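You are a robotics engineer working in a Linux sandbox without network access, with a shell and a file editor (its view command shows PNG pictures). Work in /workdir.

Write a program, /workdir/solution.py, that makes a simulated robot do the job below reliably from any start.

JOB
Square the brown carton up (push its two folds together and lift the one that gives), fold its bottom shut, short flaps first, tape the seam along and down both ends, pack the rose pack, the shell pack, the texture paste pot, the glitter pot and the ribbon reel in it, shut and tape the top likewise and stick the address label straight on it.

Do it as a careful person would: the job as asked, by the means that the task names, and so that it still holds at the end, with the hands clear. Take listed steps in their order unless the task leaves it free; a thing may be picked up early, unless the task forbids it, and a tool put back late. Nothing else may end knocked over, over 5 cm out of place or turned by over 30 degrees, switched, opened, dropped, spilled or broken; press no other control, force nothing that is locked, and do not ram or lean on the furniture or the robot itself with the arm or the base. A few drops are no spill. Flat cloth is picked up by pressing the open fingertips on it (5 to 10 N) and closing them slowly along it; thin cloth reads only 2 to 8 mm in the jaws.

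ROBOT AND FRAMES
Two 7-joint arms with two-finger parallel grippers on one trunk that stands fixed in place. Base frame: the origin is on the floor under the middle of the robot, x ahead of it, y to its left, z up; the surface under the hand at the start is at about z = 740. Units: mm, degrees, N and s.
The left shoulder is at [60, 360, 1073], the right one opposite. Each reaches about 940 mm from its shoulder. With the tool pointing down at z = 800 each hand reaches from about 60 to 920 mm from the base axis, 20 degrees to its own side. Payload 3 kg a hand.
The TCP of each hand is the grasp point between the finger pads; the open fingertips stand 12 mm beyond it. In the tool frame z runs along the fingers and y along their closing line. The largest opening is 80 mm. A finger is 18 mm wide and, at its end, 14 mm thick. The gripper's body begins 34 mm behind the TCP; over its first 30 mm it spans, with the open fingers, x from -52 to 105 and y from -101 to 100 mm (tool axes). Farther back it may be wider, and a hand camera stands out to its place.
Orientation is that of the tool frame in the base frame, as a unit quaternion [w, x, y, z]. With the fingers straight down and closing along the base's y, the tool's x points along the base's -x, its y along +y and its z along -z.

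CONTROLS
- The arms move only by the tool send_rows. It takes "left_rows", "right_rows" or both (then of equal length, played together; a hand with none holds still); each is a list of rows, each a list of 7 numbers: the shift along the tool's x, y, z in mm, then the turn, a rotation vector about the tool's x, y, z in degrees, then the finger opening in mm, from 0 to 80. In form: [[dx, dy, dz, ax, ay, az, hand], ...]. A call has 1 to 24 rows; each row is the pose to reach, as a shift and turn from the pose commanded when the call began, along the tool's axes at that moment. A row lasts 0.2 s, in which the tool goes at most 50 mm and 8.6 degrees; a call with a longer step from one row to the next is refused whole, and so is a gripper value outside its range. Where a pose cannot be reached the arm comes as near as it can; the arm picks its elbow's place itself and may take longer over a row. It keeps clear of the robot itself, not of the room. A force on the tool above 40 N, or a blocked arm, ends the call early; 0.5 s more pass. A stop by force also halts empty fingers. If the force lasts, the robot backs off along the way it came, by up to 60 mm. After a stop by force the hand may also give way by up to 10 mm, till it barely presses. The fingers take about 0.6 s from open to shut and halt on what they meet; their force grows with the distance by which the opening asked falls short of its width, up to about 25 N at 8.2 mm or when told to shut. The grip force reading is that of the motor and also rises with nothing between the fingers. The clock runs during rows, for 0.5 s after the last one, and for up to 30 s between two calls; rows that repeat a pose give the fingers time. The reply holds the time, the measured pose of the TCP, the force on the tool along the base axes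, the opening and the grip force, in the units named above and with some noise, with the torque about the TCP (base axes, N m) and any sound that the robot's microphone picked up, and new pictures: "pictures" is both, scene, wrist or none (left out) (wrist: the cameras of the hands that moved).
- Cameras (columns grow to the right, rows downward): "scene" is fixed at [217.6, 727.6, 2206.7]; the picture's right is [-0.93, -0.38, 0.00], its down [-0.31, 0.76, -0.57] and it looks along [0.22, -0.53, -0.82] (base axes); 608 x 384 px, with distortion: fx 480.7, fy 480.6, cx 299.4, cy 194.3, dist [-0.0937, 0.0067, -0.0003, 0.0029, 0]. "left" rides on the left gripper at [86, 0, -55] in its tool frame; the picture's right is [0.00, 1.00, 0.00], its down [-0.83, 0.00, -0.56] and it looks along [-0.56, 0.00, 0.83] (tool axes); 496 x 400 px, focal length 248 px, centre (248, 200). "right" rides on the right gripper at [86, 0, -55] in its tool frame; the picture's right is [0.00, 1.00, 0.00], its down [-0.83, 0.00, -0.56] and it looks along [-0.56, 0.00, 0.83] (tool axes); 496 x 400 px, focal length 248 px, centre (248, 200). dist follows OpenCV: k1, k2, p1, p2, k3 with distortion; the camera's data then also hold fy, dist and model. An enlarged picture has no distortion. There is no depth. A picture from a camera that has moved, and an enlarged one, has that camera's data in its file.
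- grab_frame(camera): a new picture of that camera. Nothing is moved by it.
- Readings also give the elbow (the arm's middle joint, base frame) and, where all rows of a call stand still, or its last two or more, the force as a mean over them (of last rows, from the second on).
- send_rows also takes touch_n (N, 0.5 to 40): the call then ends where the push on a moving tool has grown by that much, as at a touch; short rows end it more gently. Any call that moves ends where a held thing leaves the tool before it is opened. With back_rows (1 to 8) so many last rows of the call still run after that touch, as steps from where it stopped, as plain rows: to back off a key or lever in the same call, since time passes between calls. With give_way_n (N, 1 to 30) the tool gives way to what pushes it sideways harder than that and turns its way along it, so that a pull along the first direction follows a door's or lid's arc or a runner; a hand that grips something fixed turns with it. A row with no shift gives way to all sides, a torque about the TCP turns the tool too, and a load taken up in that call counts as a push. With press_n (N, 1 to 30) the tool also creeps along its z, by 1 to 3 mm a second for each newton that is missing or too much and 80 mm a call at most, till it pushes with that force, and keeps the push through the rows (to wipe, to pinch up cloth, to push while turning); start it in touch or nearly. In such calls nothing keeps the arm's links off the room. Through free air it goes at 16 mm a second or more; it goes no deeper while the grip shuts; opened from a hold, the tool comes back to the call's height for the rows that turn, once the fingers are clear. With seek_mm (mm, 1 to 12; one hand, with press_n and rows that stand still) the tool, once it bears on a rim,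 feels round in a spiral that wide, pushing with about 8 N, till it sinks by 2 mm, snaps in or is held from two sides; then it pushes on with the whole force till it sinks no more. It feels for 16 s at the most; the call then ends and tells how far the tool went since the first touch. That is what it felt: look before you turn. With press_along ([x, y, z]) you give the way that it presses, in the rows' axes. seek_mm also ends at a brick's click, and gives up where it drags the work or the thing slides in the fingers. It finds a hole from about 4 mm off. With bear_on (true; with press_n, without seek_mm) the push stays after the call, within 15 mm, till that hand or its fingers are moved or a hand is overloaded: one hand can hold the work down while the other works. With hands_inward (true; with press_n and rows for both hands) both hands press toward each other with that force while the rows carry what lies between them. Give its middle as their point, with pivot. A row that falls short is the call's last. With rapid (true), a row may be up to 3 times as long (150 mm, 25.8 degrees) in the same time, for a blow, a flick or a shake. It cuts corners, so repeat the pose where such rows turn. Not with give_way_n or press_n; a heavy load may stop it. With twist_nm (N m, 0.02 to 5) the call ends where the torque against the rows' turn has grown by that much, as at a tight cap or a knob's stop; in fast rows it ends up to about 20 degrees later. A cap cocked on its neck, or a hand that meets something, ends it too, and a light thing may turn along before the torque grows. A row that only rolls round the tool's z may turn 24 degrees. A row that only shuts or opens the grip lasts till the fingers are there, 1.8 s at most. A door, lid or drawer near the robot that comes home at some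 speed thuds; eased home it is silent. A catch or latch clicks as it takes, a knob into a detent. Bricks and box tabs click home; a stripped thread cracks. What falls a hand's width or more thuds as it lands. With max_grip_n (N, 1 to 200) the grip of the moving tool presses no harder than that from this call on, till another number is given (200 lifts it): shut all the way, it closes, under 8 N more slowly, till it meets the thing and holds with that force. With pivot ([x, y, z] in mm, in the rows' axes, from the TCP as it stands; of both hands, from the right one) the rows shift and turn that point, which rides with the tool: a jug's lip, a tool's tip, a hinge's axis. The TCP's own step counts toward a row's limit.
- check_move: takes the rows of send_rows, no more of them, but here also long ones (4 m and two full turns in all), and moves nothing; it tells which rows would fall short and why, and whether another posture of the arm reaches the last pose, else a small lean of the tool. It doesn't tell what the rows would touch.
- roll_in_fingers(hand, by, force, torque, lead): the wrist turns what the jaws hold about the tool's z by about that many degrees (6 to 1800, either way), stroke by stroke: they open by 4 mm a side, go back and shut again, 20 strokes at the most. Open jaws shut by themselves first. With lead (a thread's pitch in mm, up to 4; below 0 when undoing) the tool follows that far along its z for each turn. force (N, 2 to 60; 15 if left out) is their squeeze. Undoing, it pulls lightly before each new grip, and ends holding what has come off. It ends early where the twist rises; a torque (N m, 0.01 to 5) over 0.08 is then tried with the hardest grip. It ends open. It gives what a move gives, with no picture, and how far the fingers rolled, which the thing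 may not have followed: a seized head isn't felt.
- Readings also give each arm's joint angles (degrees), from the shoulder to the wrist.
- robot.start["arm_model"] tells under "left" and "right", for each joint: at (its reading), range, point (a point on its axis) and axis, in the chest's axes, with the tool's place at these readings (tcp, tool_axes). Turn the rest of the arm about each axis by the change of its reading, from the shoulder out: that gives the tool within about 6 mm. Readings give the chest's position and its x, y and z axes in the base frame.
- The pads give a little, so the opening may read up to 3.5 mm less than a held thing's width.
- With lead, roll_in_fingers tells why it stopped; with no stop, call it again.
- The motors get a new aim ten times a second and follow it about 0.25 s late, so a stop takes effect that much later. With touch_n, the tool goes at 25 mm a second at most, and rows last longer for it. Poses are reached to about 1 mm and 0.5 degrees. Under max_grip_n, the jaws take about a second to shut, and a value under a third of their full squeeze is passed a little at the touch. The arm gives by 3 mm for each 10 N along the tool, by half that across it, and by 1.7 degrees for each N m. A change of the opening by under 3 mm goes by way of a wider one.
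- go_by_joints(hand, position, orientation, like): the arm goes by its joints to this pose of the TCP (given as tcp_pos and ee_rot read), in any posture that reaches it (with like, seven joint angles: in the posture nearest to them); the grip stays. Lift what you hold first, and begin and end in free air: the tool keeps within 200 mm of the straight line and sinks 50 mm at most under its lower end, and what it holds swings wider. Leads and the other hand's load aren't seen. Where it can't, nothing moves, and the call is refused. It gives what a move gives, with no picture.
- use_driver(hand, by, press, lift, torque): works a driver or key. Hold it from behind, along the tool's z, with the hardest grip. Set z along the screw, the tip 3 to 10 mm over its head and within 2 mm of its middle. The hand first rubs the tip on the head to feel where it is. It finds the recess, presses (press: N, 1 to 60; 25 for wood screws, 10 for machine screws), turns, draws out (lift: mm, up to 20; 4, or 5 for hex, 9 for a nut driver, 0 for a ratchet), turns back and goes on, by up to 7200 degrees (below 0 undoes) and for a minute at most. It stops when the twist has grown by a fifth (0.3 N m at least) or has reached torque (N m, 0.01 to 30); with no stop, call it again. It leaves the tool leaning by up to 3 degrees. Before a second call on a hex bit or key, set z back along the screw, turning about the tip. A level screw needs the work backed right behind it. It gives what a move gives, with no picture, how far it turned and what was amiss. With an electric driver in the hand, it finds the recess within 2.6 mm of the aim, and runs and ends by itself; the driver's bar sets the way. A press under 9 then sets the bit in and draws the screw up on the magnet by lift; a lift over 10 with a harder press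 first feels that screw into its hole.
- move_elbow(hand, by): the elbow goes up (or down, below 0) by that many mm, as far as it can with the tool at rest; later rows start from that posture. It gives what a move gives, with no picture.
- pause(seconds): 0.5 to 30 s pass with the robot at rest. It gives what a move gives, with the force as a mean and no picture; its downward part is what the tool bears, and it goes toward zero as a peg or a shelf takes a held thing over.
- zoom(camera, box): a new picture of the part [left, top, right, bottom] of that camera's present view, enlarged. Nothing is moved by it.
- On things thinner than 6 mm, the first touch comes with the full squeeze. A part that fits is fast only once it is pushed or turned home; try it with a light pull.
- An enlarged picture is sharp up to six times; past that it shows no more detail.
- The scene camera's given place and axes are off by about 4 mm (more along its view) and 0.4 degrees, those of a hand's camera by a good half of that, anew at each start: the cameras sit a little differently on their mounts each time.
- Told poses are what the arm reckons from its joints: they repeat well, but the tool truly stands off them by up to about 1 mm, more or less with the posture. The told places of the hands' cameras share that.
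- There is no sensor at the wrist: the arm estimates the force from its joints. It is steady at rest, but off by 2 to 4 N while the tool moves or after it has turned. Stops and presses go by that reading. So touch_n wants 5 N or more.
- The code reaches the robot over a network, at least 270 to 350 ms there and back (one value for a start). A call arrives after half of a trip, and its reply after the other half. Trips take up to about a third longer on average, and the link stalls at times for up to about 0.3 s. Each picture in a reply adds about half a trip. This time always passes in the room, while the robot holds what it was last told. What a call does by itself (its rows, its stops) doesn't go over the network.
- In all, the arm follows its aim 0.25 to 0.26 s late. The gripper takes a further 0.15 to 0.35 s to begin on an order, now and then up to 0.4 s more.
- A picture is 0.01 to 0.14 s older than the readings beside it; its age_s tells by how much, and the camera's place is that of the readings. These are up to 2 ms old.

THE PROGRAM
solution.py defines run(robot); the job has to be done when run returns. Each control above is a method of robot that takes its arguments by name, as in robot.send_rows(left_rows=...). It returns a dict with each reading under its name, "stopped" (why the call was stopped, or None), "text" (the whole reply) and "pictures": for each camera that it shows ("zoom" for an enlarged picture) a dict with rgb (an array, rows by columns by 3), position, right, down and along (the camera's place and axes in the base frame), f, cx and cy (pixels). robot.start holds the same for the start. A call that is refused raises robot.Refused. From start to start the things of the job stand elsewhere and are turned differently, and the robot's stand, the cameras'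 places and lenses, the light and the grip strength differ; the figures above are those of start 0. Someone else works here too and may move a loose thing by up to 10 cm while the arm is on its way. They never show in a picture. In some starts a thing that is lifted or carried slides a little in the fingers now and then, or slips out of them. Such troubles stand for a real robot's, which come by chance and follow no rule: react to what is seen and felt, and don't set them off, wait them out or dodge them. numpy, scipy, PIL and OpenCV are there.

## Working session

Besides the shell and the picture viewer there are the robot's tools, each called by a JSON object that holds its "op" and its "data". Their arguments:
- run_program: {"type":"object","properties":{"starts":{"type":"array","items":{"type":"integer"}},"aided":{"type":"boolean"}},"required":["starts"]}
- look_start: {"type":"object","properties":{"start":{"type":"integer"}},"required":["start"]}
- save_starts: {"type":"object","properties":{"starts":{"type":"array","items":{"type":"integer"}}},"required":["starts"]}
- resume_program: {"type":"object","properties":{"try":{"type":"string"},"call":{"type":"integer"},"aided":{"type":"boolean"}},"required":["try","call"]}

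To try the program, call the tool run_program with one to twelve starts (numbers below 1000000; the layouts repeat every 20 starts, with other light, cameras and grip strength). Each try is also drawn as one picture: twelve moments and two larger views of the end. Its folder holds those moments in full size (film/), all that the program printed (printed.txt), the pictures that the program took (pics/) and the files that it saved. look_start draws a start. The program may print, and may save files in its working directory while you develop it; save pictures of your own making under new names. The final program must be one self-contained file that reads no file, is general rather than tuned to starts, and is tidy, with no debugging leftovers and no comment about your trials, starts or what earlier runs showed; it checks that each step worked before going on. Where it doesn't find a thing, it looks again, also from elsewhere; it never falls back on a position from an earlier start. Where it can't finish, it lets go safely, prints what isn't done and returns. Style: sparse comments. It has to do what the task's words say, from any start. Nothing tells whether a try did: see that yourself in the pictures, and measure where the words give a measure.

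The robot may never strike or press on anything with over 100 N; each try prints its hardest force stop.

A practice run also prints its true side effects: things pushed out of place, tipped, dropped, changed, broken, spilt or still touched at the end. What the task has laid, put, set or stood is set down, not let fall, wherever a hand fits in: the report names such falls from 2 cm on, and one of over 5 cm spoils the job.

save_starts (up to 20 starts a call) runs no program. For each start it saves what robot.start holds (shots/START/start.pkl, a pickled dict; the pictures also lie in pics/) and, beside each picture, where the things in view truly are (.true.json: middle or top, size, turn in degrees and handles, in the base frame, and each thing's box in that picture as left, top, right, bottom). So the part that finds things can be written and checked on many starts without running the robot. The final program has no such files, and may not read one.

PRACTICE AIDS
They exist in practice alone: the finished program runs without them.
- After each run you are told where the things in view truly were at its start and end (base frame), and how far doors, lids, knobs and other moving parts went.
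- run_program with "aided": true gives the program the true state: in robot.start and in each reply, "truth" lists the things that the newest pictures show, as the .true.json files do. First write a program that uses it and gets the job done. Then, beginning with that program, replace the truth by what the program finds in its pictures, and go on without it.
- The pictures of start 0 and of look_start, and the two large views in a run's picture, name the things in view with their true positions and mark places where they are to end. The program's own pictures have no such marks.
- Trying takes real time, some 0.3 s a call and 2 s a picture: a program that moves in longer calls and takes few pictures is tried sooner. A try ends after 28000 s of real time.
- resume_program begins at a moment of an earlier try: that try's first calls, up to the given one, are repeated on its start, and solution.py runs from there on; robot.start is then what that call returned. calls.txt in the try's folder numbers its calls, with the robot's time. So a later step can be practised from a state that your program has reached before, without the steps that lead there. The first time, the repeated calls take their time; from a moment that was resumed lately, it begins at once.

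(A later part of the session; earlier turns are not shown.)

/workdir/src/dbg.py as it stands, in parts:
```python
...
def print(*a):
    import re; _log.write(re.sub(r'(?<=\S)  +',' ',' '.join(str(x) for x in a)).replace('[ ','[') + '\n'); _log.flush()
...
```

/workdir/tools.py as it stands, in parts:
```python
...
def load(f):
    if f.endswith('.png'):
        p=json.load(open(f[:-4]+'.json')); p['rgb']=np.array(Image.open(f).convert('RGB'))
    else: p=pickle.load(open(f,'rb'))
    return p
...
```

View /workdir/w/a.png

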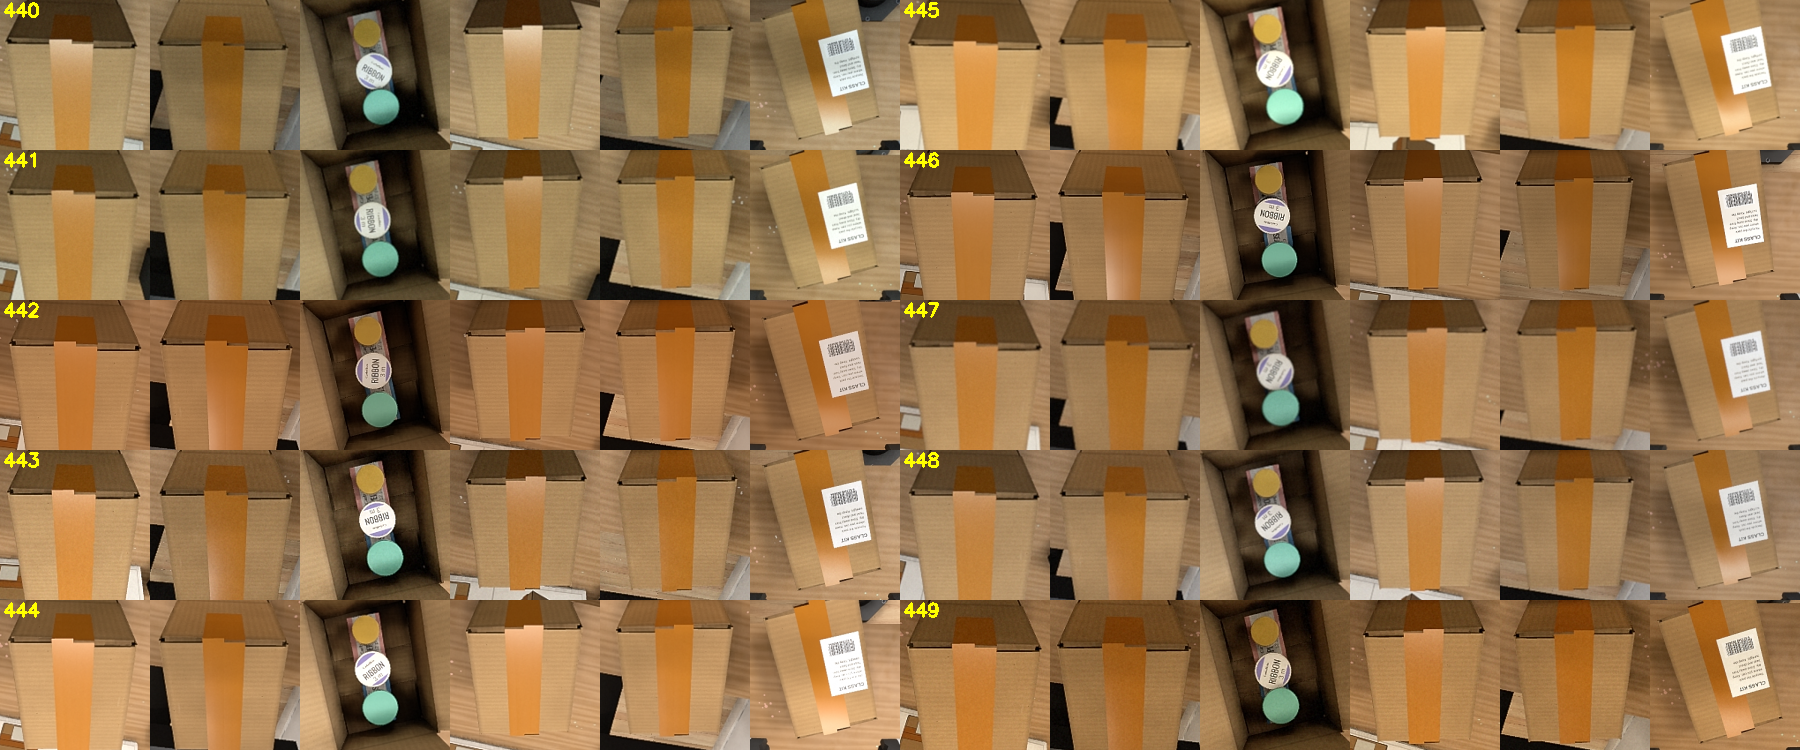

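{"op": "run_program", "data": {"starts": [450,451,452,453,454,455,456,457,458,459]}}

```text
start 450: the program ran to its end; ended at 1049 s after 422 calls; force stops 0; side effects: none; picture: runs/115_start450/film.png
truly, at the start (base frame, mm): rose pack middle [474.0, 108.0, 761.0], turned -90.0 degrees; brown carton inside top [509.0, -213.0, 813.0], turned -104.0 degrees; shell pack middle [475.0, -12.0, 759.0], turned -90.0 degrees; texture paste pot middle [564.0, 128.0, 766.0], turned -90.0 degrees; glitter pot middle [564.0, 48.0, 765.0], turned -90.0 degrees; ribbon reel middle [565.0, -32.0, 759.0], turned -90.0 degrees; address label middle [674.0, 60.0, 815.0], turned -73.0 degrees; label feeder middle [711.0, 71.0, 777.0], turned -73.0 degrees; order board middle [519.0, 48.0, 743.0], turned -90.0 degrees; brown carton back wall middle [518.0, -360.0, 751.0], turned to 178.0 degrees (shut 90.0, open 0.0); brown carton back bottom flap middle [435.0, -339.0, 751.0], turned to 0.0 degrees (shut 90.0, open 0.0); brown carton right wall middle [511.0, -389.0, 744.0], turned to 2.0 degrees (shut 90.0, open 0.0); brown carton back top flap middle [602.0, -381.0, 751.0], turned to 0.0 degrees (shut 90.0, open 0.0); brown carton left wall middle [560.0, -195.0, 748.0], turned to 2.0 degrees (shut 90.0, open 0.0); brown carton right bottom flap middle [431.0, -369.0, 744.0], turned to -0.0 degrees (shut 90.0, open 0.0); brown carton front bottom flap middle [469.0, -203.0, 742.0], turned to 0.0 degrees (shut 90.0, open 0.0)
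truly, at the end (base frame, mm): brown carton middle [574.0, -348.0, 792.0], turned -166.0 degrees; address label middle [546.0, -249.0, 845.0], turned -75.0 degrees; brown carton right top flap middle [489.0, -294.0, 839.0], turned to 89.9 degrees (shut 90.0, open 0.0); brown carton front top flap middle [565.0, -314.0, 843.0], turned to 90.2 degrees (shut 90.0, open 0.0); brown carton right wall middle [454.0, -304.0, 792.0], turned to 87.6 degrees (shut 90.0, open 0.0); brown carton back top flap middle [541.0, -245.0, 843.0], turned to 90.2 degrees (shut 90.0, open 0.0); teal tape gun middle [616.0, -588.0, 769.0], turned -3.0 degrees
truly, parts that move: brown carton back wall turns from 90 (shut) to 0 (open) degrees: 178 at the start, 45 to 178 on the way, 92.4 at the end; brown carton back bottom flap turns from 90 (shut) to 0 (open) degrees: 0 at the start, -1.5 to 90.3 on the way, 90 at the end; brown carton right wall turns from 90 (shut) to 0 (open) degrees: 2 at the start, 2 to 135 on the way, 87.6 at the end; brown carton back top flap turns from 90 (shut) to 0 (open) degrees: 0 at the start, -96.9 to 90.3 on the way, 90.2 at the end; brown carton left wall turns from 90 (shut) to 0 (open) degrees: 2 at the start, 2 to 135 on the way, 87.6 at the end; brown carton right bottom flap turns from 90 (shut) to 0 (open) degrees: -0 at the start, -0 to 114.5 on the way, 89.7 at the end; brown carton front bottom flap turns from 90 (shut) to 0 (open) degrees: 0 at the start, -0.4 to 90.3 on the way, 90 at the end; brown carton front top flap turns from 90 (shut) to 0 (open) degrees: 0 at the start, -97.8 to 90.3 on the way, 90.2 at the end

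start 451: the program ran to its end; ended at 1010 s after 406 calls; force stops 0; side effects: rose pack was let fall 2 cm into its place; picture: runs/115_start451/film.png
truly, at the start (base frame, mm): brown carton middle [618.0, -166.0, 742.0], turned -103.0 degrees; rose pack middle [527.0, 223.0, 761.0], turned -92.0 degrees; brown carton inside top [574.0, -156.0, 813.0], turned -103.0 degrees; shell pack middle [524.0, 103.0, 759.0], turned -92.0 degrees; texture paste pot middle [617.0, 240.0, 766.0], turned -92.0 degrees; glitter pot middle [615.0, 160.0, 765.0], turned -92.0 degrees; ribbon reel middle [613.0, 80.0, 759.0], turned -92.0 degrees; address label middle [773.0, 106.0, 815.0], turned -65.0 degrees; brown carton front bottom flap middle [533.0, -147.0, 742.0], turned to 0.0 degrees (shut 90.0, open 0.0); brown carton left bottom flap middle [544.0, -118.0, 748.0], turned to 0.0 degrees (shut 90.0, open 0.0); brown carton left wall middle [624.0, -136.0, 748.0], turned to 2.0 degrees (shut 90.0, open 0.0); brown carton back bottom flap middle [503.0, -283.0, 751.0], turned to 0.0 degrees (shut 90.0, open 0.0); brown carton back wall middle [587.0, -302.0, 751.0], turned to 178.0 degrees (shut 90.0, open 0.0); brown carton right bottom flap middle [500.0, -313.0, 744.0], turned to -0.0 degrees (shut 90.0, open 0.0); brown carton right wall middle [580.0, -332.0, 744.0], turned to 2.0 degrees (shut 90.0, open 0.0); brown carton left top flap middle [705.0, -154.0, 748.0], turned to 0.0 degrees (shut 90.0, open 0.0)
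truly, at the end (base frame, mm): brown carton middle [572.0, -259.0, 792.0], turned -166.0 degrees; address label middle [540.0, -160.0, 845.0], turned -76.0 degrees; brown carton right top flap middle [488.0, -205.0, 839.0], turned to 89.9 degrees (shut 90.0, open 0.0); brown carton front top flap middle [564.0, -225.0, 843.0], turned to 90.2 degrees (shut 90.0, open 0.0)
truly, parts that move: brown carton front bottom flap turns from 90 (shut) to 0 (open) degrees: 0 at the start, -1 to 90.4 on the way, 90 at the end; brown carton left bottom flap turns from 90 (shut) to 0 (open) degrees: 0 at the start, 0 to 112.6 on the way, 89.7 at the end; brown carton left wall turns from 90 (shut) to 0 (open) degrees: 2 at the start, 2 to 135 on the way, 87.7 at the end; brown carton back bottom flap turns from 90 (shut) to 0 (open) degrees: 0 at the start, -1.8 to 90.3 on the way, 90 at the end; brown carton back wall turns from 90 (shut) to 0 (open) degrees: 178 at the start, 45 to 178 on the way, 92.3 at the end; brown carton right bottom flap turns from 90 (shut) to 0 (open) degrees: -0 at the start, -0 to 112.8 on the way, 89.7 at the end; brown carton right wall turns from 90 (shut) to 0 (open) degrees: 2 at the start, 2 to 135 on the way, 87.7 at the end; brown carton left top flap turns from 90 (shut) to 0 (open) degrees: 0 at the start, -1.2 to 110.4 on the way, 89.9 at the end

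start 452: the program ran to its end; ended at 1047 s after 420 calls; force stops 0; side effects: none; picture: runs/115_start452/film.png
truly, at the start (base frame, mm): brown carton middle [680.0, -124.0, 742.0], turned -98.0 degrees; rose pack middle [557.0, 224.0, 761.0], turned -104.0 degrees; brown carton inside top [636.0, -117.0, 813.0], turned -98.0 degrees; shell pack middle [528.0, 108.0, 759.0], turned -104.0 degrees; texture paste pot middle [649.0, 222.0, 766.0], turned -104.0 degrees; glitter pot middle [630.0, 144.0, 765.0], turned -104.0 degrees; ribbon reel middle [610.0, 67.0, 759.0], turned -104.0 degrees; address label middle [789.0, 166.0, 815.0], turned -85.0 degrees; order board middle [586.0, 155.0, 743.0], turned -104.0 degrees; brown carton back wall middle [660.0, -262.0, 751.0], turned to 178.0 degrees (shut 90.0, open 0.0); brown carton right wall middle [656.0, -292.0, 744.0], turned to 2.0 degrees (shut 90.0, open 0.0); brown carton back bottom flap middle [575.0, -250.0, 751.0], turned to 0.0 degrees (shut 90.0, open 0.0); label feeder middle [827.0, 170.0, 777.0], turned -85.0 degrees; brown carton right bottom flap middle [574.0, -280.0, 744.0], turned to -0.0 degrees (shut 90.0, open 0.0); brown carton back top flap middle [746.0, -274.0, 751.0], turned to 0.0 degrees (shut 90.0, open 0.0); brown carton right top flap middle [738.0, -304.0, 744.0], turned to -0.0 degrees (shut 90.0, open 0.0)
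truly, at the end (base frame, mm): brown carton middle [573.0, -262.0, 792.0], turned -166.0 degrees; address label middle [542.0, -161.0, 845.0], turned -76.0 degrees; brown carton right top flap middle [489.0, -208.0, 839.0], turned to 89.9 degrees (shut 90.0, open 0.0); brown carton front top flap middle [564.0, -227.0, 843.0], turned to 90.2 degrees (shut 90.0, open 0.0); brown carton right wall middle [454.0, -217.0, 792.0], turned to 88.1 degrees (shut 90.0, open 0.0); teal tape gun middle [669.0, -556.0, 769.0], turned 28.0 degrees
truly, parts that move: brown carton back wall turns from 90 (shut) to 0 (open) degrees: 178 at the start, 45 to 178 on the way, 91.9 at the end; brown carton right wall turns from 90 (shut) to 0 (open) degrees: 2 at the start, 2 to 135 on the way, 88.1 at the end; brown carton back bottom flap turns from 90 (shut) to 0 (open) degrees: 0 at the start, -2.2 to 90.3 on the way, 90 at the end; brown carton right bottom flap turns from 90 (shut) to 0 (open) degrees: -0 at the start, -0 to 113.7 on the way, 89.7 at the end; brown carton back top flap turns from 90 (shut) to 0 (open) degrees: 0 at the start, -97.3 to 90.3 on the way, 90.2 at the end; brown carton right top flap turns from 90 (shut) to 0 (open) degrees: -0 at the start, -0 to 109.1 on the way, 89.9 at the end; brown carton left wall turns from 90 (shut) to 0 (open) degrees: 2 at the start, 2 to 135 on the way, 88.1 at the end; brown carton front top flap turns from 90 (shut) to 0 (open) degrees: 0 at the start, -97.9 to 90.3 on the way, 90.2 at the end

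start 453: the program ran to its end; ended at 1027 s after 410 calls; force stops 0; side effects: none; picture: runs/115_start453/film.png
truly, at the start (base frame, mm): brown carton middle [640.0, -146.0, 742.0], turned -98.0 degrees; rose pack middle [623.0, 145.0, 761.0], turned 97.0 degrees; brown carton inside top [595.0, -140.0, 813.0], turned -98.0 degrees; shell pack middle [609.0, 264.0, 759.0], turned 97.0 degrees; texture paste pot middle [536.0, 114.0, 766.0], turned 97.0 degrees; glitter pot middle [527.0, 194.0, 765.0], turned 97.0 degrees; ribbon reel middle [517.0, 273.0, 759.0], turned 97.0 degrees; address label middle [723.0, 138.0, 815.0], turned -83.0 degrees; order board middle [571.0, 199.0, 743.0], turned 97.0 degrees; brown carton back bottom flap middle [535.0, -272.0, 751.0], turned to 0.0 degrees (shut 90.0, open 0.0); brown carton back wall middle [620.0, -284.0, 751.0], turned to 178.0 degrees (shut 90.0, open 0.0); label feeder middle [760.0, 143.0, 777.0], turned -83.0 degrees; brown carton front bottom flap middle [554.0, -134.0, 742.0], turned to 0.0 degrees (shut 90.0, open 0.0); brown carton back top flap middle [706.0, -296.0, 751.0], turned to 0.0 degrees (shut 90.0, open 0.0); brown carton left bottom flap middle [562.0, -105.0, 748.0], turned to 0.0 degrees (shut 90.0, open 0.0); brown carton left wall middle [644.0, -116.0, 748.0], turned to 2.0 degrees (shut 90.0, open 0.0)
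truly, at the end (base frame, mm): brown carton middle [575.0, -259.0, 792.0], turned -166.0 degrees; address label middle [547.0, -159.0, 845.0], turned -76.0 degrees; brown carton right top flap middle [491.0, -206.0, 839.0], turned to 89.9 degrees (shut 90.0, open 0.0); brown carton front top flap middle [566.0, -225.0, 843.0], turned to 90.2 degrees (shut 90.0, open 0.0); order board middle [571.0, 199.0, 743.0], turned 97.0 degrees
truly, parts that move: brown carton back bottom flap turns from 90 (shut) to 0 (open) degrees: 0 at the start, -2 to 90.3 on the way, 90 at the end; brown carton back wall turns from 90 (shut) to 0 (open) degrees: 178 at the start, 45 to 178 on the way, 91.7 at the end; brown carton front bottom flap turns from 90 (shut) to 0 (open) degrees: 0 at the start, -0.8 to 90.3 on the way, 90 at the end; brown carton back top flap turns from 90 (shut) to 0 (open) degrees: 0 at the start, -98 to 90.3 on the way, 90.2 at the end; brown carton left bottom flap turns from 90 (shut) to 0 (open) degrees: 0 at the start, 0 to 112.8 on the way, 89.7 at the end; brown carton left wall turns from 90 (shut) to 0 (open) degrees: 2 at the start, 2 to 135 on the way, 88.3 at the end; brown carton front top flap turns from 90 (shut) to 0 (open) degrees: 0 at the start, -97.2 to 90.3 on the way, 90.2 at the end; brown carton left top flap turns from 90 (shut) to 0 (open) degrees: 0 at the start, -2.4 to 110.5 on the way, 89.9 at the end

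start 454: the program ran to its end; ended at 1041 s after 422 calls; force stops 0; side effects: rose pack was let fall 3 cm into its place; shell pack was let fall 2 cm into its place; picture: runs/115_start454/film.png
truly, at the start (base frame, mm): rose pack middle [505.0, 277.0, 761.0], turned 84.0 degrees; brown carton inside top [617.0, -85.0, 813.0], turned 170.0 degrees; shell pack middle [518.0, 396.0, 759.0], turned 84.0 degrees; texture paste pot middle [414.0, 266.0, 766.0], turned 84.0 degrees; glitter pot middle [422.0, 346.0, 765.0], turned 84.0 degrees; ribbon reel middle [430.0, 425.0, 759.0], turned 84.0 degrees; address label middle [600.0, 134.0, 815.0], turned -88.0 degrees; brown carton left top flap middle [624.0, -215.0, 748.0], turned to 0.0 degrees (shut 90.0, open 0.0); brown carton left wall middle [638.0, -134.0, 748.0], turned to 2.0 degrees (shut 90.0, open 0.0); order board middle [467.0, 341.0, 743.0], turned 84.0 degrees; brown carton front top flap middle [594.0, -214.0, 742.0], turned to 0.0 degrees (shut 90.0, open 0.0); brown carton left bottom flap middle [653.0, -53.0, 748.0], turned to 0.0 degrees (shut 90.0, open 0.0); brown carton front bottom flap middle [624.0, -44.0, 742.0], turned to 0.0 degrees (shut 90.0, open 0.0); carton leaflet middle [851.0, -35.0, 873.0], turned -84.0 degrees; brown carton back wall middle [471.0, -104.0, 751.0], turned to 178.0 degrees (shut 90.0, open 0.0); brown carton back top flap middle [456.0, -189.0, 751.0], turned to 0.0 degrees (shut 90.0, open 0.0)
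truly, at the end (base frame, mm): brown carton middle [563.0, -270.0, 792.0], turned -167.0 degrees; address label middle [535.0, -169.0, 845.0], turned -76.0 degrees; order board middle [467.0, 341.0, 743.0], turned 84.0 degrees; teal tape gun middle [588.0, -514.0, 769.0], turned -3.0 degrees; brown carton right top flap middle [479.0, -215.0, 839.0], turned to 89.9 degrees (shut 90.0, open 0.0); brown carton front top flap middle [555.0, -236.0, 843.0], turned to 90.2 degrees (shut 90.0, open 0.0); brown carton right wall middle [445.0, -224.0, 792.0], turned to 87.8 degrees (shut 90.0, open 0.0)
truly, parts that move: brown carton left top flap turns from 90 (shut) to 0 (open) degrees: 0 at the start, -0.8 to 110.4 on the way, 89.9 at the end; brown carton left wall turns from 90 (shut) to 0 (open) degrees: 2 at the start, 2 to 135 on the way, 87.8 at the end; brown carton front top flap turns from 90 (shut) to 0 (open) degrees: 0 at the start, -98.3 to 90.3 on the way, 90.2 at the end; brown carton left bottom flap turns from 90 (shut) to 0 (open) degrees: 0 at the start, 0 to 112.6 on the way, 89.7 at the end; brown carton front bottom flap turns from 90 (shut) to 0 (open) degrees: 0 at the start, 0 to 90.3 on the way, 90 at the end; brown carton back wall turns from 90 (shut) to 0 (open) degrees: 178 at the start, 45 to 178 on the way, 92.2 at the end; brown carton back top flap turns from 90 (shut) to 0 (open) degrees: 0 at the start, -98.3 to 90.3 on the way, 90.2 at the end; brown carton back bottom flap turns from 90 (shut) to 0 (open) degrees: 0 at the start, -1.5 to 90.3 on the way, 90 at the end

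start 455: the program ran to its end; ended at 1174 s after 482 calls; force stops 0; side effects: none; picture: runs/115_start455/film.png
truly, at the start (base frame, mm): rose pack middle [358.0, 129.0, 761.0], turned -74.0 degrees; brown carton inside top [563.0, -240.0, 813.0], turned 174.0 degrees; shell pack middle [392.0, 14.0, 759.0], turned -74.0 degrees; texture paste pot middle [439.0, 174.0, 766.0], turned -74.0 degrees; glitter pot middle [461.0, 97.0, 765.0], turned -74.0 degrees; ribbon reel middle [484.0, 20.0, 759.0], turned -74.0 degrees; address label middle [643.0, 65.0, 815.0], turned -110.0 degrees; label feeder middle [679.0, 52.0, 777.0], turned -110.0 degrees; order board middle [418.0, 84.0, 743.0], turned -74.0 degrees; brown carton back wall middle [419.0, -269.0, 751.0], turned to 178.0 degrees (shut 90.0, open 0.0); brown carton back top flap middle [410.0, -355.0, 751.0], turned to 0.0 degrees (shut 90.0, open 0.0); brown carton right wall middle [389.0, -266.0, 744.0], turned to 2.0 degrees (shut 90.0, open 0.0); brown carton right top flap middle [381.0, -348.0, 744.0], turned to -0.0 degrees (shut 90.0, open 0.0); brown carton front top flap middle [549.0, -370.0, 742.0], turned to 0.0 degrees (shut 90.0, open 0.0); brown carton left wall middle [588.0, -288.0, 748.0], turned to 2.0 degrees (shut 90.0, open 0.0); brown carton back bottom flap middle [429.0, -184.0, 751.0], turned to 0.0 degrees (shut 90.0, open 0.0)
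truly, at the end (base frame, mm): brown carton middle [513.0, -183.0, 792.0], turned 15.0 degrees; address label middle [527.0, -221.0, 845.0], turned -75.0 degrees; brown carton left top flap middle [470.0, -268.0, 839.0], turned to 89.9 degrees (shut 90.0, open 0.0); brown carton back top flap middle [546.0, -286.0, 843.0], turned to 90.0 degrees (shut 90.0, open 0.0); teal tape gun middle [506.0, -635.0, 769.0], turned 6.0 degrees; brown carton left wall middle [436.0, -279.0, 792.0], turned to 87.6 degrees (shut 90.0, open 0.0); brown carton back wall middle [555.0, -321.0, 792.0], turned to 92.4 degrees (shut 90.0, open 0.0); brown carton front top flap middle [522.0, -218.0, 843.0], turned to 90.3 degrees (shut 90.0, open 0.0); brown carton right top flap middle [598.0, -236.0, 839.0], turned to 89.9 degrees (shut 90.0, open 0.0)
truly, parts that move: brown carton back wall turns from 90 (shut) to 0 (open) degrees: 178 at the start, 45 to 178 on the way, 92.4 at the end; brown carton back top flap turns from 90 (shut) to 0 (open) degrees: 0 at the start, -97.7 to 90.3 on the way, 90 at the end; brown carton right wall turns from 90 (shut) to 0 (open) degrees: 2 at the start, 2 to 135 on the way, 87.6 at the end; brown carton right top flap turns from 90 (shut) to 0 (open) degrees: -0 at the start, -0.9 to 110.4 on the way, 89.9 at the end; brown carton front top flap turns from 90 (shut) to 0 (open) degrees: 0 at the start, -96.8 to 90.3 on the way, 90.3 at the end; brown carton left wall turns from 90 (shut) to 0 (open) degrees: 2 at the start, 2 to 135 on the way, 87.6 at the end; brown carton back bottom flap turns from 90 (shut) to 0 (open) degrees: 0 at the start, -0.8 to 90.3 on the way, 90 at the end; brown carton left bottom flap turns from 90 (shut) to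 0 (open) degrees: 0 at the start, 0 to 113.2 on the way, 89.7 at the end

start 456: the program ran to its end; ended at 1030 s after 411 calls; force stops 1, the hardest at 40 N; side effects: none; picture: runs/115_start456/film.png
truly, at the start (base frame, mm): brown carton middle [556.0, -235.0, 742.0], turned -17.0 degrees; rose pack middle [544.0, 139.0, 761.0], turned 65.0 degrees; brown carton inside top [544.0, -278.0, 813.0], turned -17.0 degrees; shell pack middle [594.0, 248.0, 759.0], turned 65.0 degrees; glitter pot middle [487.0, 231.0, 765.0], turned 65.0 degrees; ribbon reel middle [520.0, 303.0, 759.0], turned 66.0 degrees; address label middle [714.0, 90.0, 815.0], turned -82.0 degrees; brown carton left wall middle [528.0, -226.0, 748.0], turned to 2.0 degrees (shut 90.0, open 0.0); brown carton left bottom flap middle [504.0, -305.0, 748.0], turned to 0.0 degrees (shut 90.0, open 0.0); brown carton front bottom flap middle [532.0, -318.0, 742.0], turned to 0.0 degrees (shut 90.0, open 0.0); label feeder middle [751.0, 95.0, 777.0], turned -82.0 degrees; brown carton left top flap middle [551.0, -147.0, 748.0], turned to 0.0 degrees (shut 90.0, open 0.0); brown carton front top flap middle [581.0, -152.0, 742.0], turned to 0.0 degrees (shut 90.0, open 0.0); order board middle [528.0, 212.0, 743.0], turned 65.0 degrees; brown carton back wall middle [690.0, -275.0, 751.0], turned to 178.0 degrees (shut 90.0, open 0.0); brown carton back bottom flap middle [666.0, -358.0, 751.0], turned to 0.0 degrees (shut 90.0, open 0.0)
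truly, at the end (base frame, mm): brown carton middle [560.0, -264.0, 792.0], turned -165.0 degrees; address label middle [531.0, -164.0, 845.0], turned -74.0 degrees; order board middle [528.0, 212.0, 743.0], turned 65.0 degrees; brown carton right top flap middle [474.0, -211.0, 839.0], turned to 89.9 degrees (shut 90.0, open 0.0); brown carton front top flap middle [550.0, -229.0, 843.0], turned to 90.2 degrees (shut 90.0, open 0.0); brown carton right wall middle [440.0, -222.0, 792.0], turned to 87.6 degrees (shut 90.0, open 0.0)
truly, parts that move: brown carton left wall turns from 90 (shut) to 0 (open) degrees: 2 at the start, 2 to 135 on the way, 87.6 at the end; brown carton left bottom flap turns from 90 (shut) to 0 (open) degrees: 0 at the start, 0 to 112.8 on the way, 89.7 at the end; brown carton front bottom flap turns from 90 (shut) to 0 (open) degrees: 0 at the start, -0.6 to 90.3 on the way, 90 at the end; brown carton left top flap turns from 90 (shut) to 0 (open) degrees: 0 at the start, -1.3 to 110.5 on the way, 89.9 at the end; brown carton front top flap turns from 90 (shut) to 0 (open) degrees: 0 at the start, -97.9 to 90.3 on the way, 90.2 at the end; brown carton back wall turns from 90 (shut) to 0 (open) degrees: 178 at the start, 45 to 178 on the way, 92.4 at the end; brown carton back bottom flap turns from 90 (shut) to 0 (open) degrees: 0 at the start, -1.5 to 90.3 on the way, 90 at the end; brown carton back top flap turns from 90 (shut) to 0 (open) degrees: 0 at the start, -97.4 to 90.3 on the way, 90.3 at the end

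start 457: the program ran to its end; ended at 1029 s after 419 calls; force stops 0; side effects: none; picture: runs/115_start457/film.png
truly, at the start (base frame, mm): brown carton middle [601.0, -227.0, 742.0], turned -76.0 degrees; rose pack middle [469.0, 167.0, 761.0], turned -90.0 degrees; brown carton inside top [557.0, -238.0, 813.0], turned -76.0 degrees; shell pack middle [468.0, 47.0, 759.0], turned -90.0 degrees; texture paste pot middle [560.0, 186.0, 766.0], turned -90.0 degrees; glitter pot middle [559.0, 106.0, 765.0], turned -90.0 degrees; ribbon reel middle [558.0, 26.0, 759.0], turned -90.0 degrees; address label middle [692.0, 57.0, 815.0], turned -108.0 degrees; brown carton back bottom flap middle [550.0, -384.0, 751.0], turned to 0.0 degrees (shut 90.0, open 0.0); brown carton right bottom flap middle [561.0, -412.0, 744.0], turned to -0.0 degrees (shut 90.0, open 0.0); brown carton back wall middle [634.0, -363.0, 751.0], turned to 178.0 degrees (shut 90.0, open 0.0); brown carton right wall middle [641.0, -392.0, 744.0], turned to 2.0 degrees (shut 90.0, open 0.0); brown carton front bottom flap middle [517.0, -248.0, 742.0], turned to 0.0 degrees (shut 90.0, open 0.0); brown carton left bottom flap middle [513.0, -218.0, 748.0], turned to 0.0 degrees (shut 90.0, open 0.0); order board middle [514.0, 107.0, 743.0], turned -90.0 degrees; brown carton left wall middle [593.0, -198.0, 748.0], turned to 2.0 degrees (shut 90.0, open 0.0)
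truly, at the end (base frame, mm): brown carton middle [557.0, -282.0, 792.0], turned -165.0 degrees; address label middle [528.0, -178.0, 845.0], turned -77.0 degrees; brown carton right top flap middle [471.0, -229.0, 839.0], turned to 89.9 degrees (shut 90.0, open 0.0); brown carton front top flap middle [547.0, -247.0, 843.0], turned to 90.2 degrees (shut 90.0, open 0.0); teal tape gun middle [599.0, -557.0, 769.0], turned 7.0 degrees; brown carton right wall middle [437.0, -239.0, 792.0], turned to 87.5 degrees (shut 90.0, open 0.0)
truly, parts that move: brown carton back bottom flap turns from 90 (shut) to 0 (open) degrees: 0 at the start, -1.5 to 90.3 on the way, 90 at the end; brown carton right bottom flap turns from 90 (shut) to 0 (open) degrees: -0 at the start, -0 to 113.5 on the way, 89.7 at the end; brown carton back wall turns from 90 (shut) to 0 (open) degrees: 178 at the start, 45 to 178 on the way, 92.5 at the end; brown carton right wall turns from 90 (shut) to 0 (open) degrees: 2 at the start, 2 to 135 on the way, 87.5 at the end; brown carton front bottom flap turns from 90 (shut) to 0 (open) degrees: 0 at the start, -1 to 90.3 on the way, 90 at the end; brown carton left bottom flap turns from 90 (shut) to 0 (open) degrees: 0 at the start, 0 to 113.3 on the way, 89.7 at the end; brown carton left wall turns from 90 (shut) to 0 (open) degrees: 2 at the start, 2 to 135 on the way, 87.5 at the end; brown carton back top flap turns from 90 (shut) to 0 (open) degrees: 0 at the start, -97.5 to 90.3 on the way, 90.2 at the end

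start 458: the program ran to its end; ended at 1088 s after 430 calls; force stops 0; side effects: rose pack was let fall 3 cm into its place; shell pack was let fall 3 cm into its place; picture: runs/115_start458/film.png
truly, at the start (base frame, mm): rose pack middle [643.0, 4.0, 761.0], turned 88.0 degrees; brown carton inside top [691.0, -265.0, 813.0], turned -120.0 degrees; shell pack middle [648.0, 124.0, 759.0], turned 88.0 degrees; texture paste pot middle [553.0, -12.0, 766.0], turned 88.0 degrees; glitter pot middle [556.0, 68.0, 765.0], turned 88.0 degrees; ribbon reel middle [559.0, 148.0, 759.0], turned 88.0 degrees; address label middle [756.0, -2.0, 815.0], turned -62.0 degrees; order board middle [601.0, 66.0, 743.0], turned 88.0 degrees; brown carton back bottom flap middle [586.0, -366.0, 751.0], turned to 0.0 degrees (shut 90.0, open 0.0); label feeder middle [790.0, 15.0, 777.0], turned -62.0 degrees; brown carton front bottom flap middle [655.0, -244.0, 742.0], turned to 0.0 degrees (shut 90.0, open 0.0); brown carton back wall middle [661.0, -409.0, 751.0], turned to 178.0 degrees (shut 90.0, open 0.0); brown carton right wall middle [646.0, -435.0, 744.0], turned to 2.0 degrees (shut 90.0, open 0.0); brown carton left bottom flap middle [673.0, -220.0, 748.0], turned to 0.0 degrees (shut 90.0, open 0.0)
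truly, at the end (base frame, mm): brown carton middle [623.0, -334.0, 792.0], turned -169.0 degrees; address label middle [595.0, -231.0, 845.0], turned -79.0 degrees; brown carton right top flap middle [541.0, -275.0, 839.0], turned to 89.9 degrees (shut 90.0, open 0.0); brown carton front top flap middle [616.0, -299.0, 843.0], turned to 90.2 degrees (shut 90.0, open 0.0); brown carton right wall middle [506.0, -284.0, 792.0], turned to 87.5 degrees (shut 90.0, open 0.0); brown carton back top flap middle [596.0, -229.0, 843.0], turned to 90.2 degrees (shut 90.0, open 0.0)
truly, parts that move: brown carton back bottom flap turns from 90 (shut) to 0 (open) degrees: 0 at the start, -2.6 to 90.3 on the way, 90 at the end; brown carton front bottom flap turns from 90 (shut) to 0 (open) degrees: 0 at the start, -0.9 to 90.3 on the way, 90 at the end; brown carton back wall turns from 90 (shut) to 0 (open) degrees: 178 at the start, 45 to 178 on the way, 92.5 at the end; brown carton right wall turns from 90 (shut) to 0 (open) degrees: 2 at the start, 2 to 135 on the way, 87.5 at the end; brown carton left bottom flap turns from 90 (shut) to 0 (open) degrees: 0 at the start, 0 to 113.9 on the way, 89.7 at the end; brown carton back top flap turns from 90 (shut) to 0 (open) degrees: 0 at the start, -96.7 to 90.3 on the way, 90.2 at the end; brown carton left wall turns from 90 (shut) to 0 (open) degrees: 2 at the start, 2 to 135 on the way, 87.5 at the end; brown carton front top flap turns from 90 (shut) to 0 (open) degrees: 0 at the start, -98.5 to 90.3 on the way, 90.2 at the end

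start 459: the program ran to its end; ended at 1100 s after 424 calls; force stops 0; side effects: rose pack was let fall 3 cm into its place; shell pack was let fall 2 cm into its place; picture: runs/115_start459/film.png
truly, at the start (base frame, mm): brown carton middle [503.0, -135.0, 742.0], turned -112.0 degrees; rose pack middle [496.0, 225.0, 761.0], turned 105.0 degrees; brown carton inside top [462.0, -118.0, 813.0], turned -112.0 degrees; shell pack middle [465.0, 341.0, 759.0], turned 105.0 degrees; texture paste pot middle [414.0, 183.0, 766.0], turned 105.0 degrees; glitter pot middle [393.0, 260.0, 765.0], turned 105.0 degrees; ribbon reel middle [373.0, 338.0, 759.0], turned 105.0 degrees; address label middle [597.0, 108.0, 815.0], turned -88.0 degrees; order board middle [437.0, 272.0, 743.0], turned 105.0 degrees; carton leaflet middle [833.0, -197.0, 873.0], turned -73.0 degrees; label feeder middle [635.0, 110.0, 777.0], turned -88.0 degrees; brown carton back top flap middle [529.0, -297.0, 751.0], turned to 0.0 degrees (shut 90.0, open 0.0); brown carton front top flap middle [583.0, -168.0, 742.0], turned to 0.0 degrees (shut 90.0, open 0.0); brown carton left top flap middle [591.0, -138.0, 748.0], turned to 0.0 degrees (shut 90.0, open 0.0); brown carton right top flap middle [514.0, -323.0, 744.0], turned to -0.0 degrees (shut 90.0, open 0.0); brown carton back wall middle [450.0, -264.0, 751.0], turned to 178.0 degrees (shut 90.0, open 0.0)
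truly, at the end (base frame, mm): brown carton middle [565.0, -296.0, 792.0], turned -166.0 degrees; address label middle [537.0, -197.0, 845.0], turned -74.0 degrees; order board middle [437.0, 272.0, 743.0], turned 105.0 degrees; teal tape gun middle [549.0, -564.0, 769.0], turned 16.0 degrees; brown carton right top flap middle [481.0, -241.0, 839.0], turned to 89.9 degrees (shut 90.0, open 0.0); brown carton front top flap middle [557.0, -261.0, 843.0], turned to 90.2 degrees (shut 90.0, open 0.0); brown carton right wall middle [447.0, -251.0, 792.0], turned to 87.5 degrees (shut 90.0, open 0.0); brown carton back top flap middle [534.0, -193.0, 843.0], turned to 90.2 degrees (shut 90.0, open 0.0)
truly, parts that move: brown carton back top flap turns from 90 (shut) to 0 (open) degrees: 0 at the start, -97.3 to 90.3 on the way, 90.2 at the end; brown carton front top flap turns from 90 (shut) to 0 (open) degrees: 0 at the start, -98.4 to 90.3 on the way, 90.2 at the end; brown carton left top flap turns from 90 (shut) to 0 (open) degrees: 0 at the start, -1 to 110.4 on the way, 89.9 at the end; brown carton right top flap turns from 90 (shut) to 0 (open) degrees: -0 at the start, -0 to 109.4 on the way, 89.9 at the end; brown carton back wall turns from 90 (shut) to 0 (open) degrees: 178 at the start, 45 to 178 on the way, 92.5 at the end; brown carton left wall turns from 90 (shut) to 0 (open) degrees: 2 at the start, 2 to 135 on the way, 87.5 at the end; brown carton right wall turns from 90 (shut) to 0 (open) degrees: 2 at the start, 2 to 135 on the way, 87.5 at the end; brown carton back bottom flap turns from 90 (shut) to 0 (open) degrees: 0 at the start, -1.5 to 90.3 on the way, 90 at the end
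```

```bash
cd /workdir; cat runs/115*/printed.txt; python3 - $(cd runs; ls -d 115*) < proof.py
```

```text
115_start450 tape looks 2 2 spread looks 8
115_start451 tape looks 2 2 spread looks 8
115_start452 tape looks 2 2 spread looks 8
115_start453 tape looks 2 2 spread looks 8
115_start454 tape looks 2 2 spread looks 8
115_start455 tape looks 2 2 spread looks 8
115_start456 tape looks 2 2 spread looks 8
115_start457 tape looks 2 2 spread looks 8
115_start458 tape looks 2 2 spread looks 8
115_start459 tape looks 2 2 spread looks 8
```

View /workdir/w/a.png

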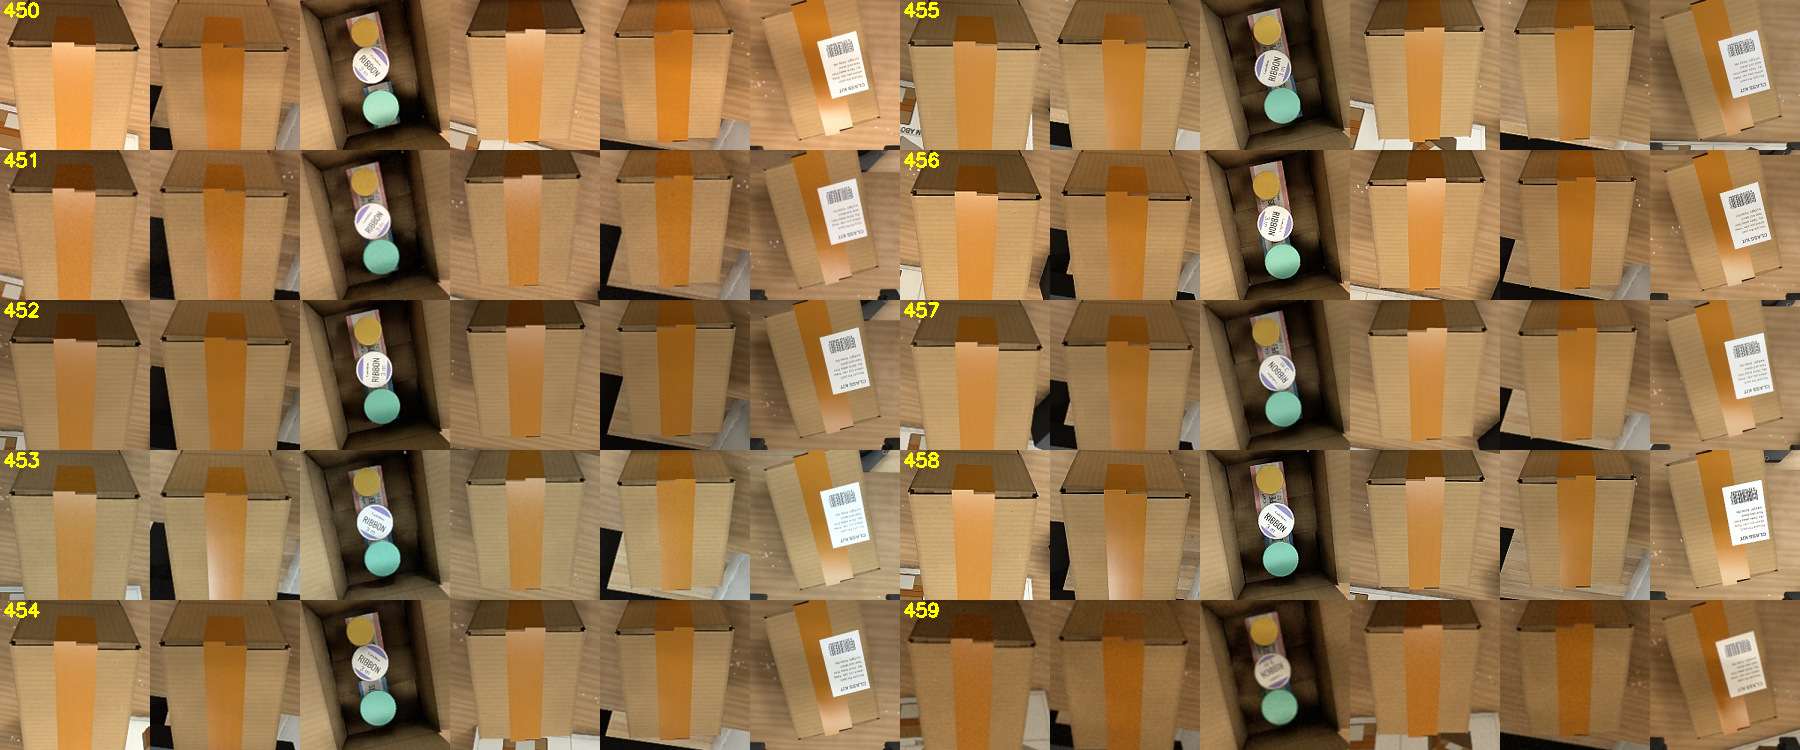

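View /workdir/runs/115_start455/film.png

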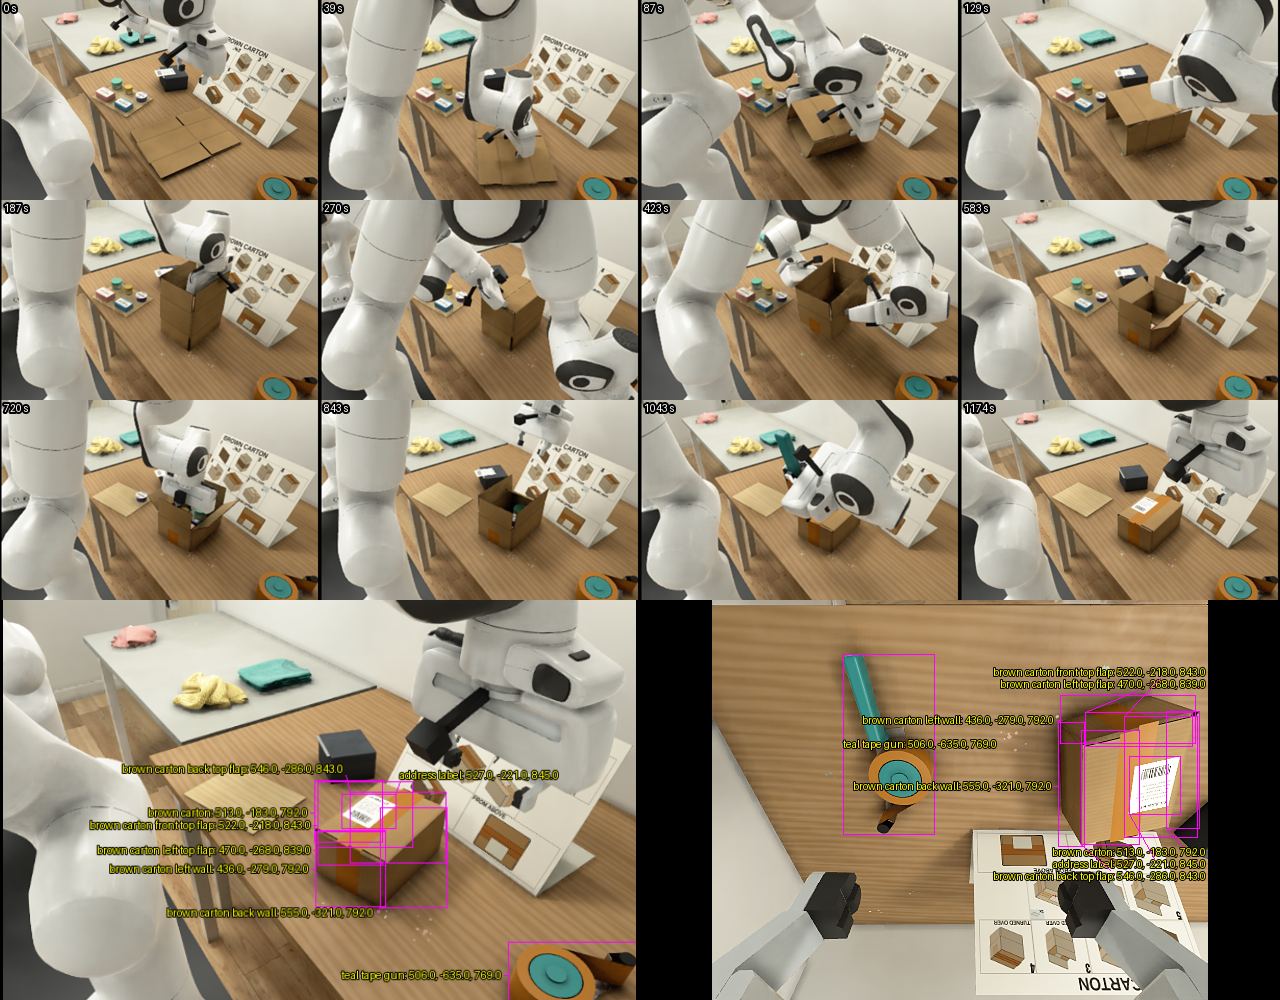

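```bash
cd /workdir && python3 - <<'E'
import glob,json
for d in sorted(glob.glob('runs/11[45]*')):
    P=[(f,json.load(open(f[:-3]+'json'))) for f in sorted(glob.glob(d+'/pics/*.png'))]
    s=''
    for f,j in P:
        p,a=j['position'],j['along']
        if 'scene' in f: continue
        if 'left' in f: c='l'
        elif p[1]<-440 and p[2]<1000: c='G'
        elif a[2]>-0.7: c='h'
        elif abs(p[2]-1127)<4 and a[2]<-0.9: c='S'
        else: c='r'
        s+=c
    print(d[-3:],len(P),s)
E
sed -n 1,75p solution.py; grep -n '#' solution.py
```

```text
440 53 lrrlrrrrSrrrrrGhrrrrrrSlrSlrSlrSlrSlrSSrrrrGhrrrlllr
441 56 lrrlrrrrSrrrrrGhrrrrrrSlrSlllllSllSllSllSSrrrrGhrrrlllr
442 54 lrrlrrrrSrrrrrGhrrrrrrSllrSllSllSlrSllSSrrrrGhrrrlllr
443 55 lrrlrrrSrrrrrGhrrrrrrSlrSlrSlrSlrSlrllrSSrrrrGhrrrlllr
444 52 lrrlrrrSrrrrrGhrrrrrrSllSllSllSllSllSSrrrrGhrrrlllr
445 52 lrrlrrrSrrrrrGhrrrrrrSlrSlrSlrSlrSllSSrrrrGhrrrlllr
446 56 lrrlrrrrSrrrrrGhrrrrrrSlrllrSlrSlrSlrSlrSSrrrrGhrrrlllr
447 53 lrrlrrrrSrrrrrGhrrrrrrSllSlrSllSllSlrSSrrrrGhrrrlllr
448 53 lrrlrrrrSrrrrrGhrrrrrrSlrSlrSlrSlrSllSSrrrrGhrrrlllr
449 56 lrrlrrrrSrrrrrGhrrrrrrSllSllSllSllSllSllSSrrrrGhrrrlllr
450 52 lrrlrrrSrrrrrGhrrrrrrSlrSlrSlrSlrSlrSSrrrrGhrrrlllr
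451 52 lrrlrrrSrrrrrGhrrrrrrSllSllSllSllSllSSrrrrGhrrrlllr
452 54 lrrlrrrrrSrrrrrGhrrrrrrSllSllSllSlrSllSSrrrrGhrrrlllr
453 52 lrrlrrrSrrrrrGhrrrrrrSlrSllSllSllSllSSrrrrGhrrrlllr
454 54 lrrlrrrrrSrrrrrGhrrrrrrSllSllSllSllSllSSrrrrGhrrrlllr
455 62 lrrlrrrrrSrrrrrGhrrrrrrSlrllllSlrSlrSlrSllSSrrrrGGrGGhrrrlllr
456 52 lrrlrrrSrrrrrGhrrrrrrSlrSllSllSllSllSSrrrrGhrrrlllr
457 53 lrrlrrrrSrrrrrGhrrrrrrSlrSlrSllSllSlrSSrrrrGhrrrlllr
458 53 lrrlrrrrSrrrrrGhrrrrrrSlrSlrSlrSlrSlrSSrrrrGhrrrlllr
459 56 lrrlrrrrSrrrrrGhrrrrrrSllSllSllSlllllSllSSrrrrGhrrrlllr
"""Squares, folds, tapes, packs, seals and labels a carton with two arms."""
import re
from contextlib import suppress

import cv2
import numpy as np
from scipy.ndimage import gaussian_filter1d
from scipy.spatial.transform import Rotation as Rot
from scipy.stats import siegelslopes

X, Y, Z = np.eye(3)
HANDS = ('left', 'right')
GIVE = 0.55  # mm a newton by which a pressing hand stays short of its aim


def vec(*a):
    return np.array(a, float)


def unit(v):
    v = np.asarray(v, float)
    return v / np.linalg.norm(v)


def turn(axis, deg):
    return Rot.from_rotvec(unit(axis) * np.radians(deg)).as_matrix()


def rotvec(R):
    return np.degrees(Rot.from_matrix(R).as_rotvec())


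def tool(z, x):
    """Tool axes with the fingers along z and the camera's side toward x."""
    z = unit(z)
    x = unit(np.asarray(x, float) - z * np.dot(x, z))
    return np.column_stack([x, np.cross(z, x), z])


def quat(R):
    q = Rot.from_matrix(R).as_quat()
    return [float(q[3]), float(q[0]), float(q[1]), float(q[2])]


DOWN = tool(-Z, -X)


class Stuck(Exception):
    """A step cannot be finished."""


class Short(Stuck):
    """An arm has not quite reached its pose."""


class Bumped(Stuck):
    """An arm was stopped by something in its way."""


class Missed(Stuck):
    """A thing was not where it had been seen."""


class Slipped(Stuck):
    """A held thing has left the fingers."""


class Arms:
    """Moves of the two hands, given in the base frame."""

    def __init__(self, robot):
        self.robot = robot
        self.last = robot.start
        self.aim = {h: self.pose(h) for h in HANDS}
        self.chain = {h: Chain(robot.start, h) for h in HANDS}
13:GIVE = 0.55  # mm a newton by which a pressing hand stays short of its aim
253:SHUT = 201, 145, 2  # the shut carton's length and width, and how far the width may differ
255:# Colours as (red - green, blue - green) in log units, relative to the table's wood.
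259:# Telling colour, length, width and height.
662:# Where the fingertips go along the carton, the hand's lean there, the thing's slant, and the grip's depth and offset.
1166:        # At both ends the way lies inside the wall: the gun gives in the grip, and that sets the push.
1171:                # The side of the carton pushes a drooped head straight.
1275:        passing = np.interp(z, (27, 36), (0, 10))  # the hand's body has to pass a short flap's edge
```

```bash
cd /workdir && python3 - <<'E'
import glob,json,cv2,numpy as np
def row(d,a,n=7):
    P=[f for f in sorted(glob.glob('runs/%s/pics/*.png'%d)) if 'scene' not in f]
    r=np.hstack([cv2.resize(cv2.imread(f),(248,200),interpolation=cv2.INTER_AREA) for f in P[a:a+n]])
    cv2.putText(r,d[-3:],(3,16),0,0.6,(0,255,255),2); return r
cv2.imwrite('w/a.png',np.vstack([row('114_start441',25),row('114_start443',33),row('114_start446',22),row('115_start455',25),row('115_start455',48),row('115_start459',31),
 np.hstack([row('114_start449',22+3*k,1) for k in range(7)])]))
E
```

```text
(no output)
```

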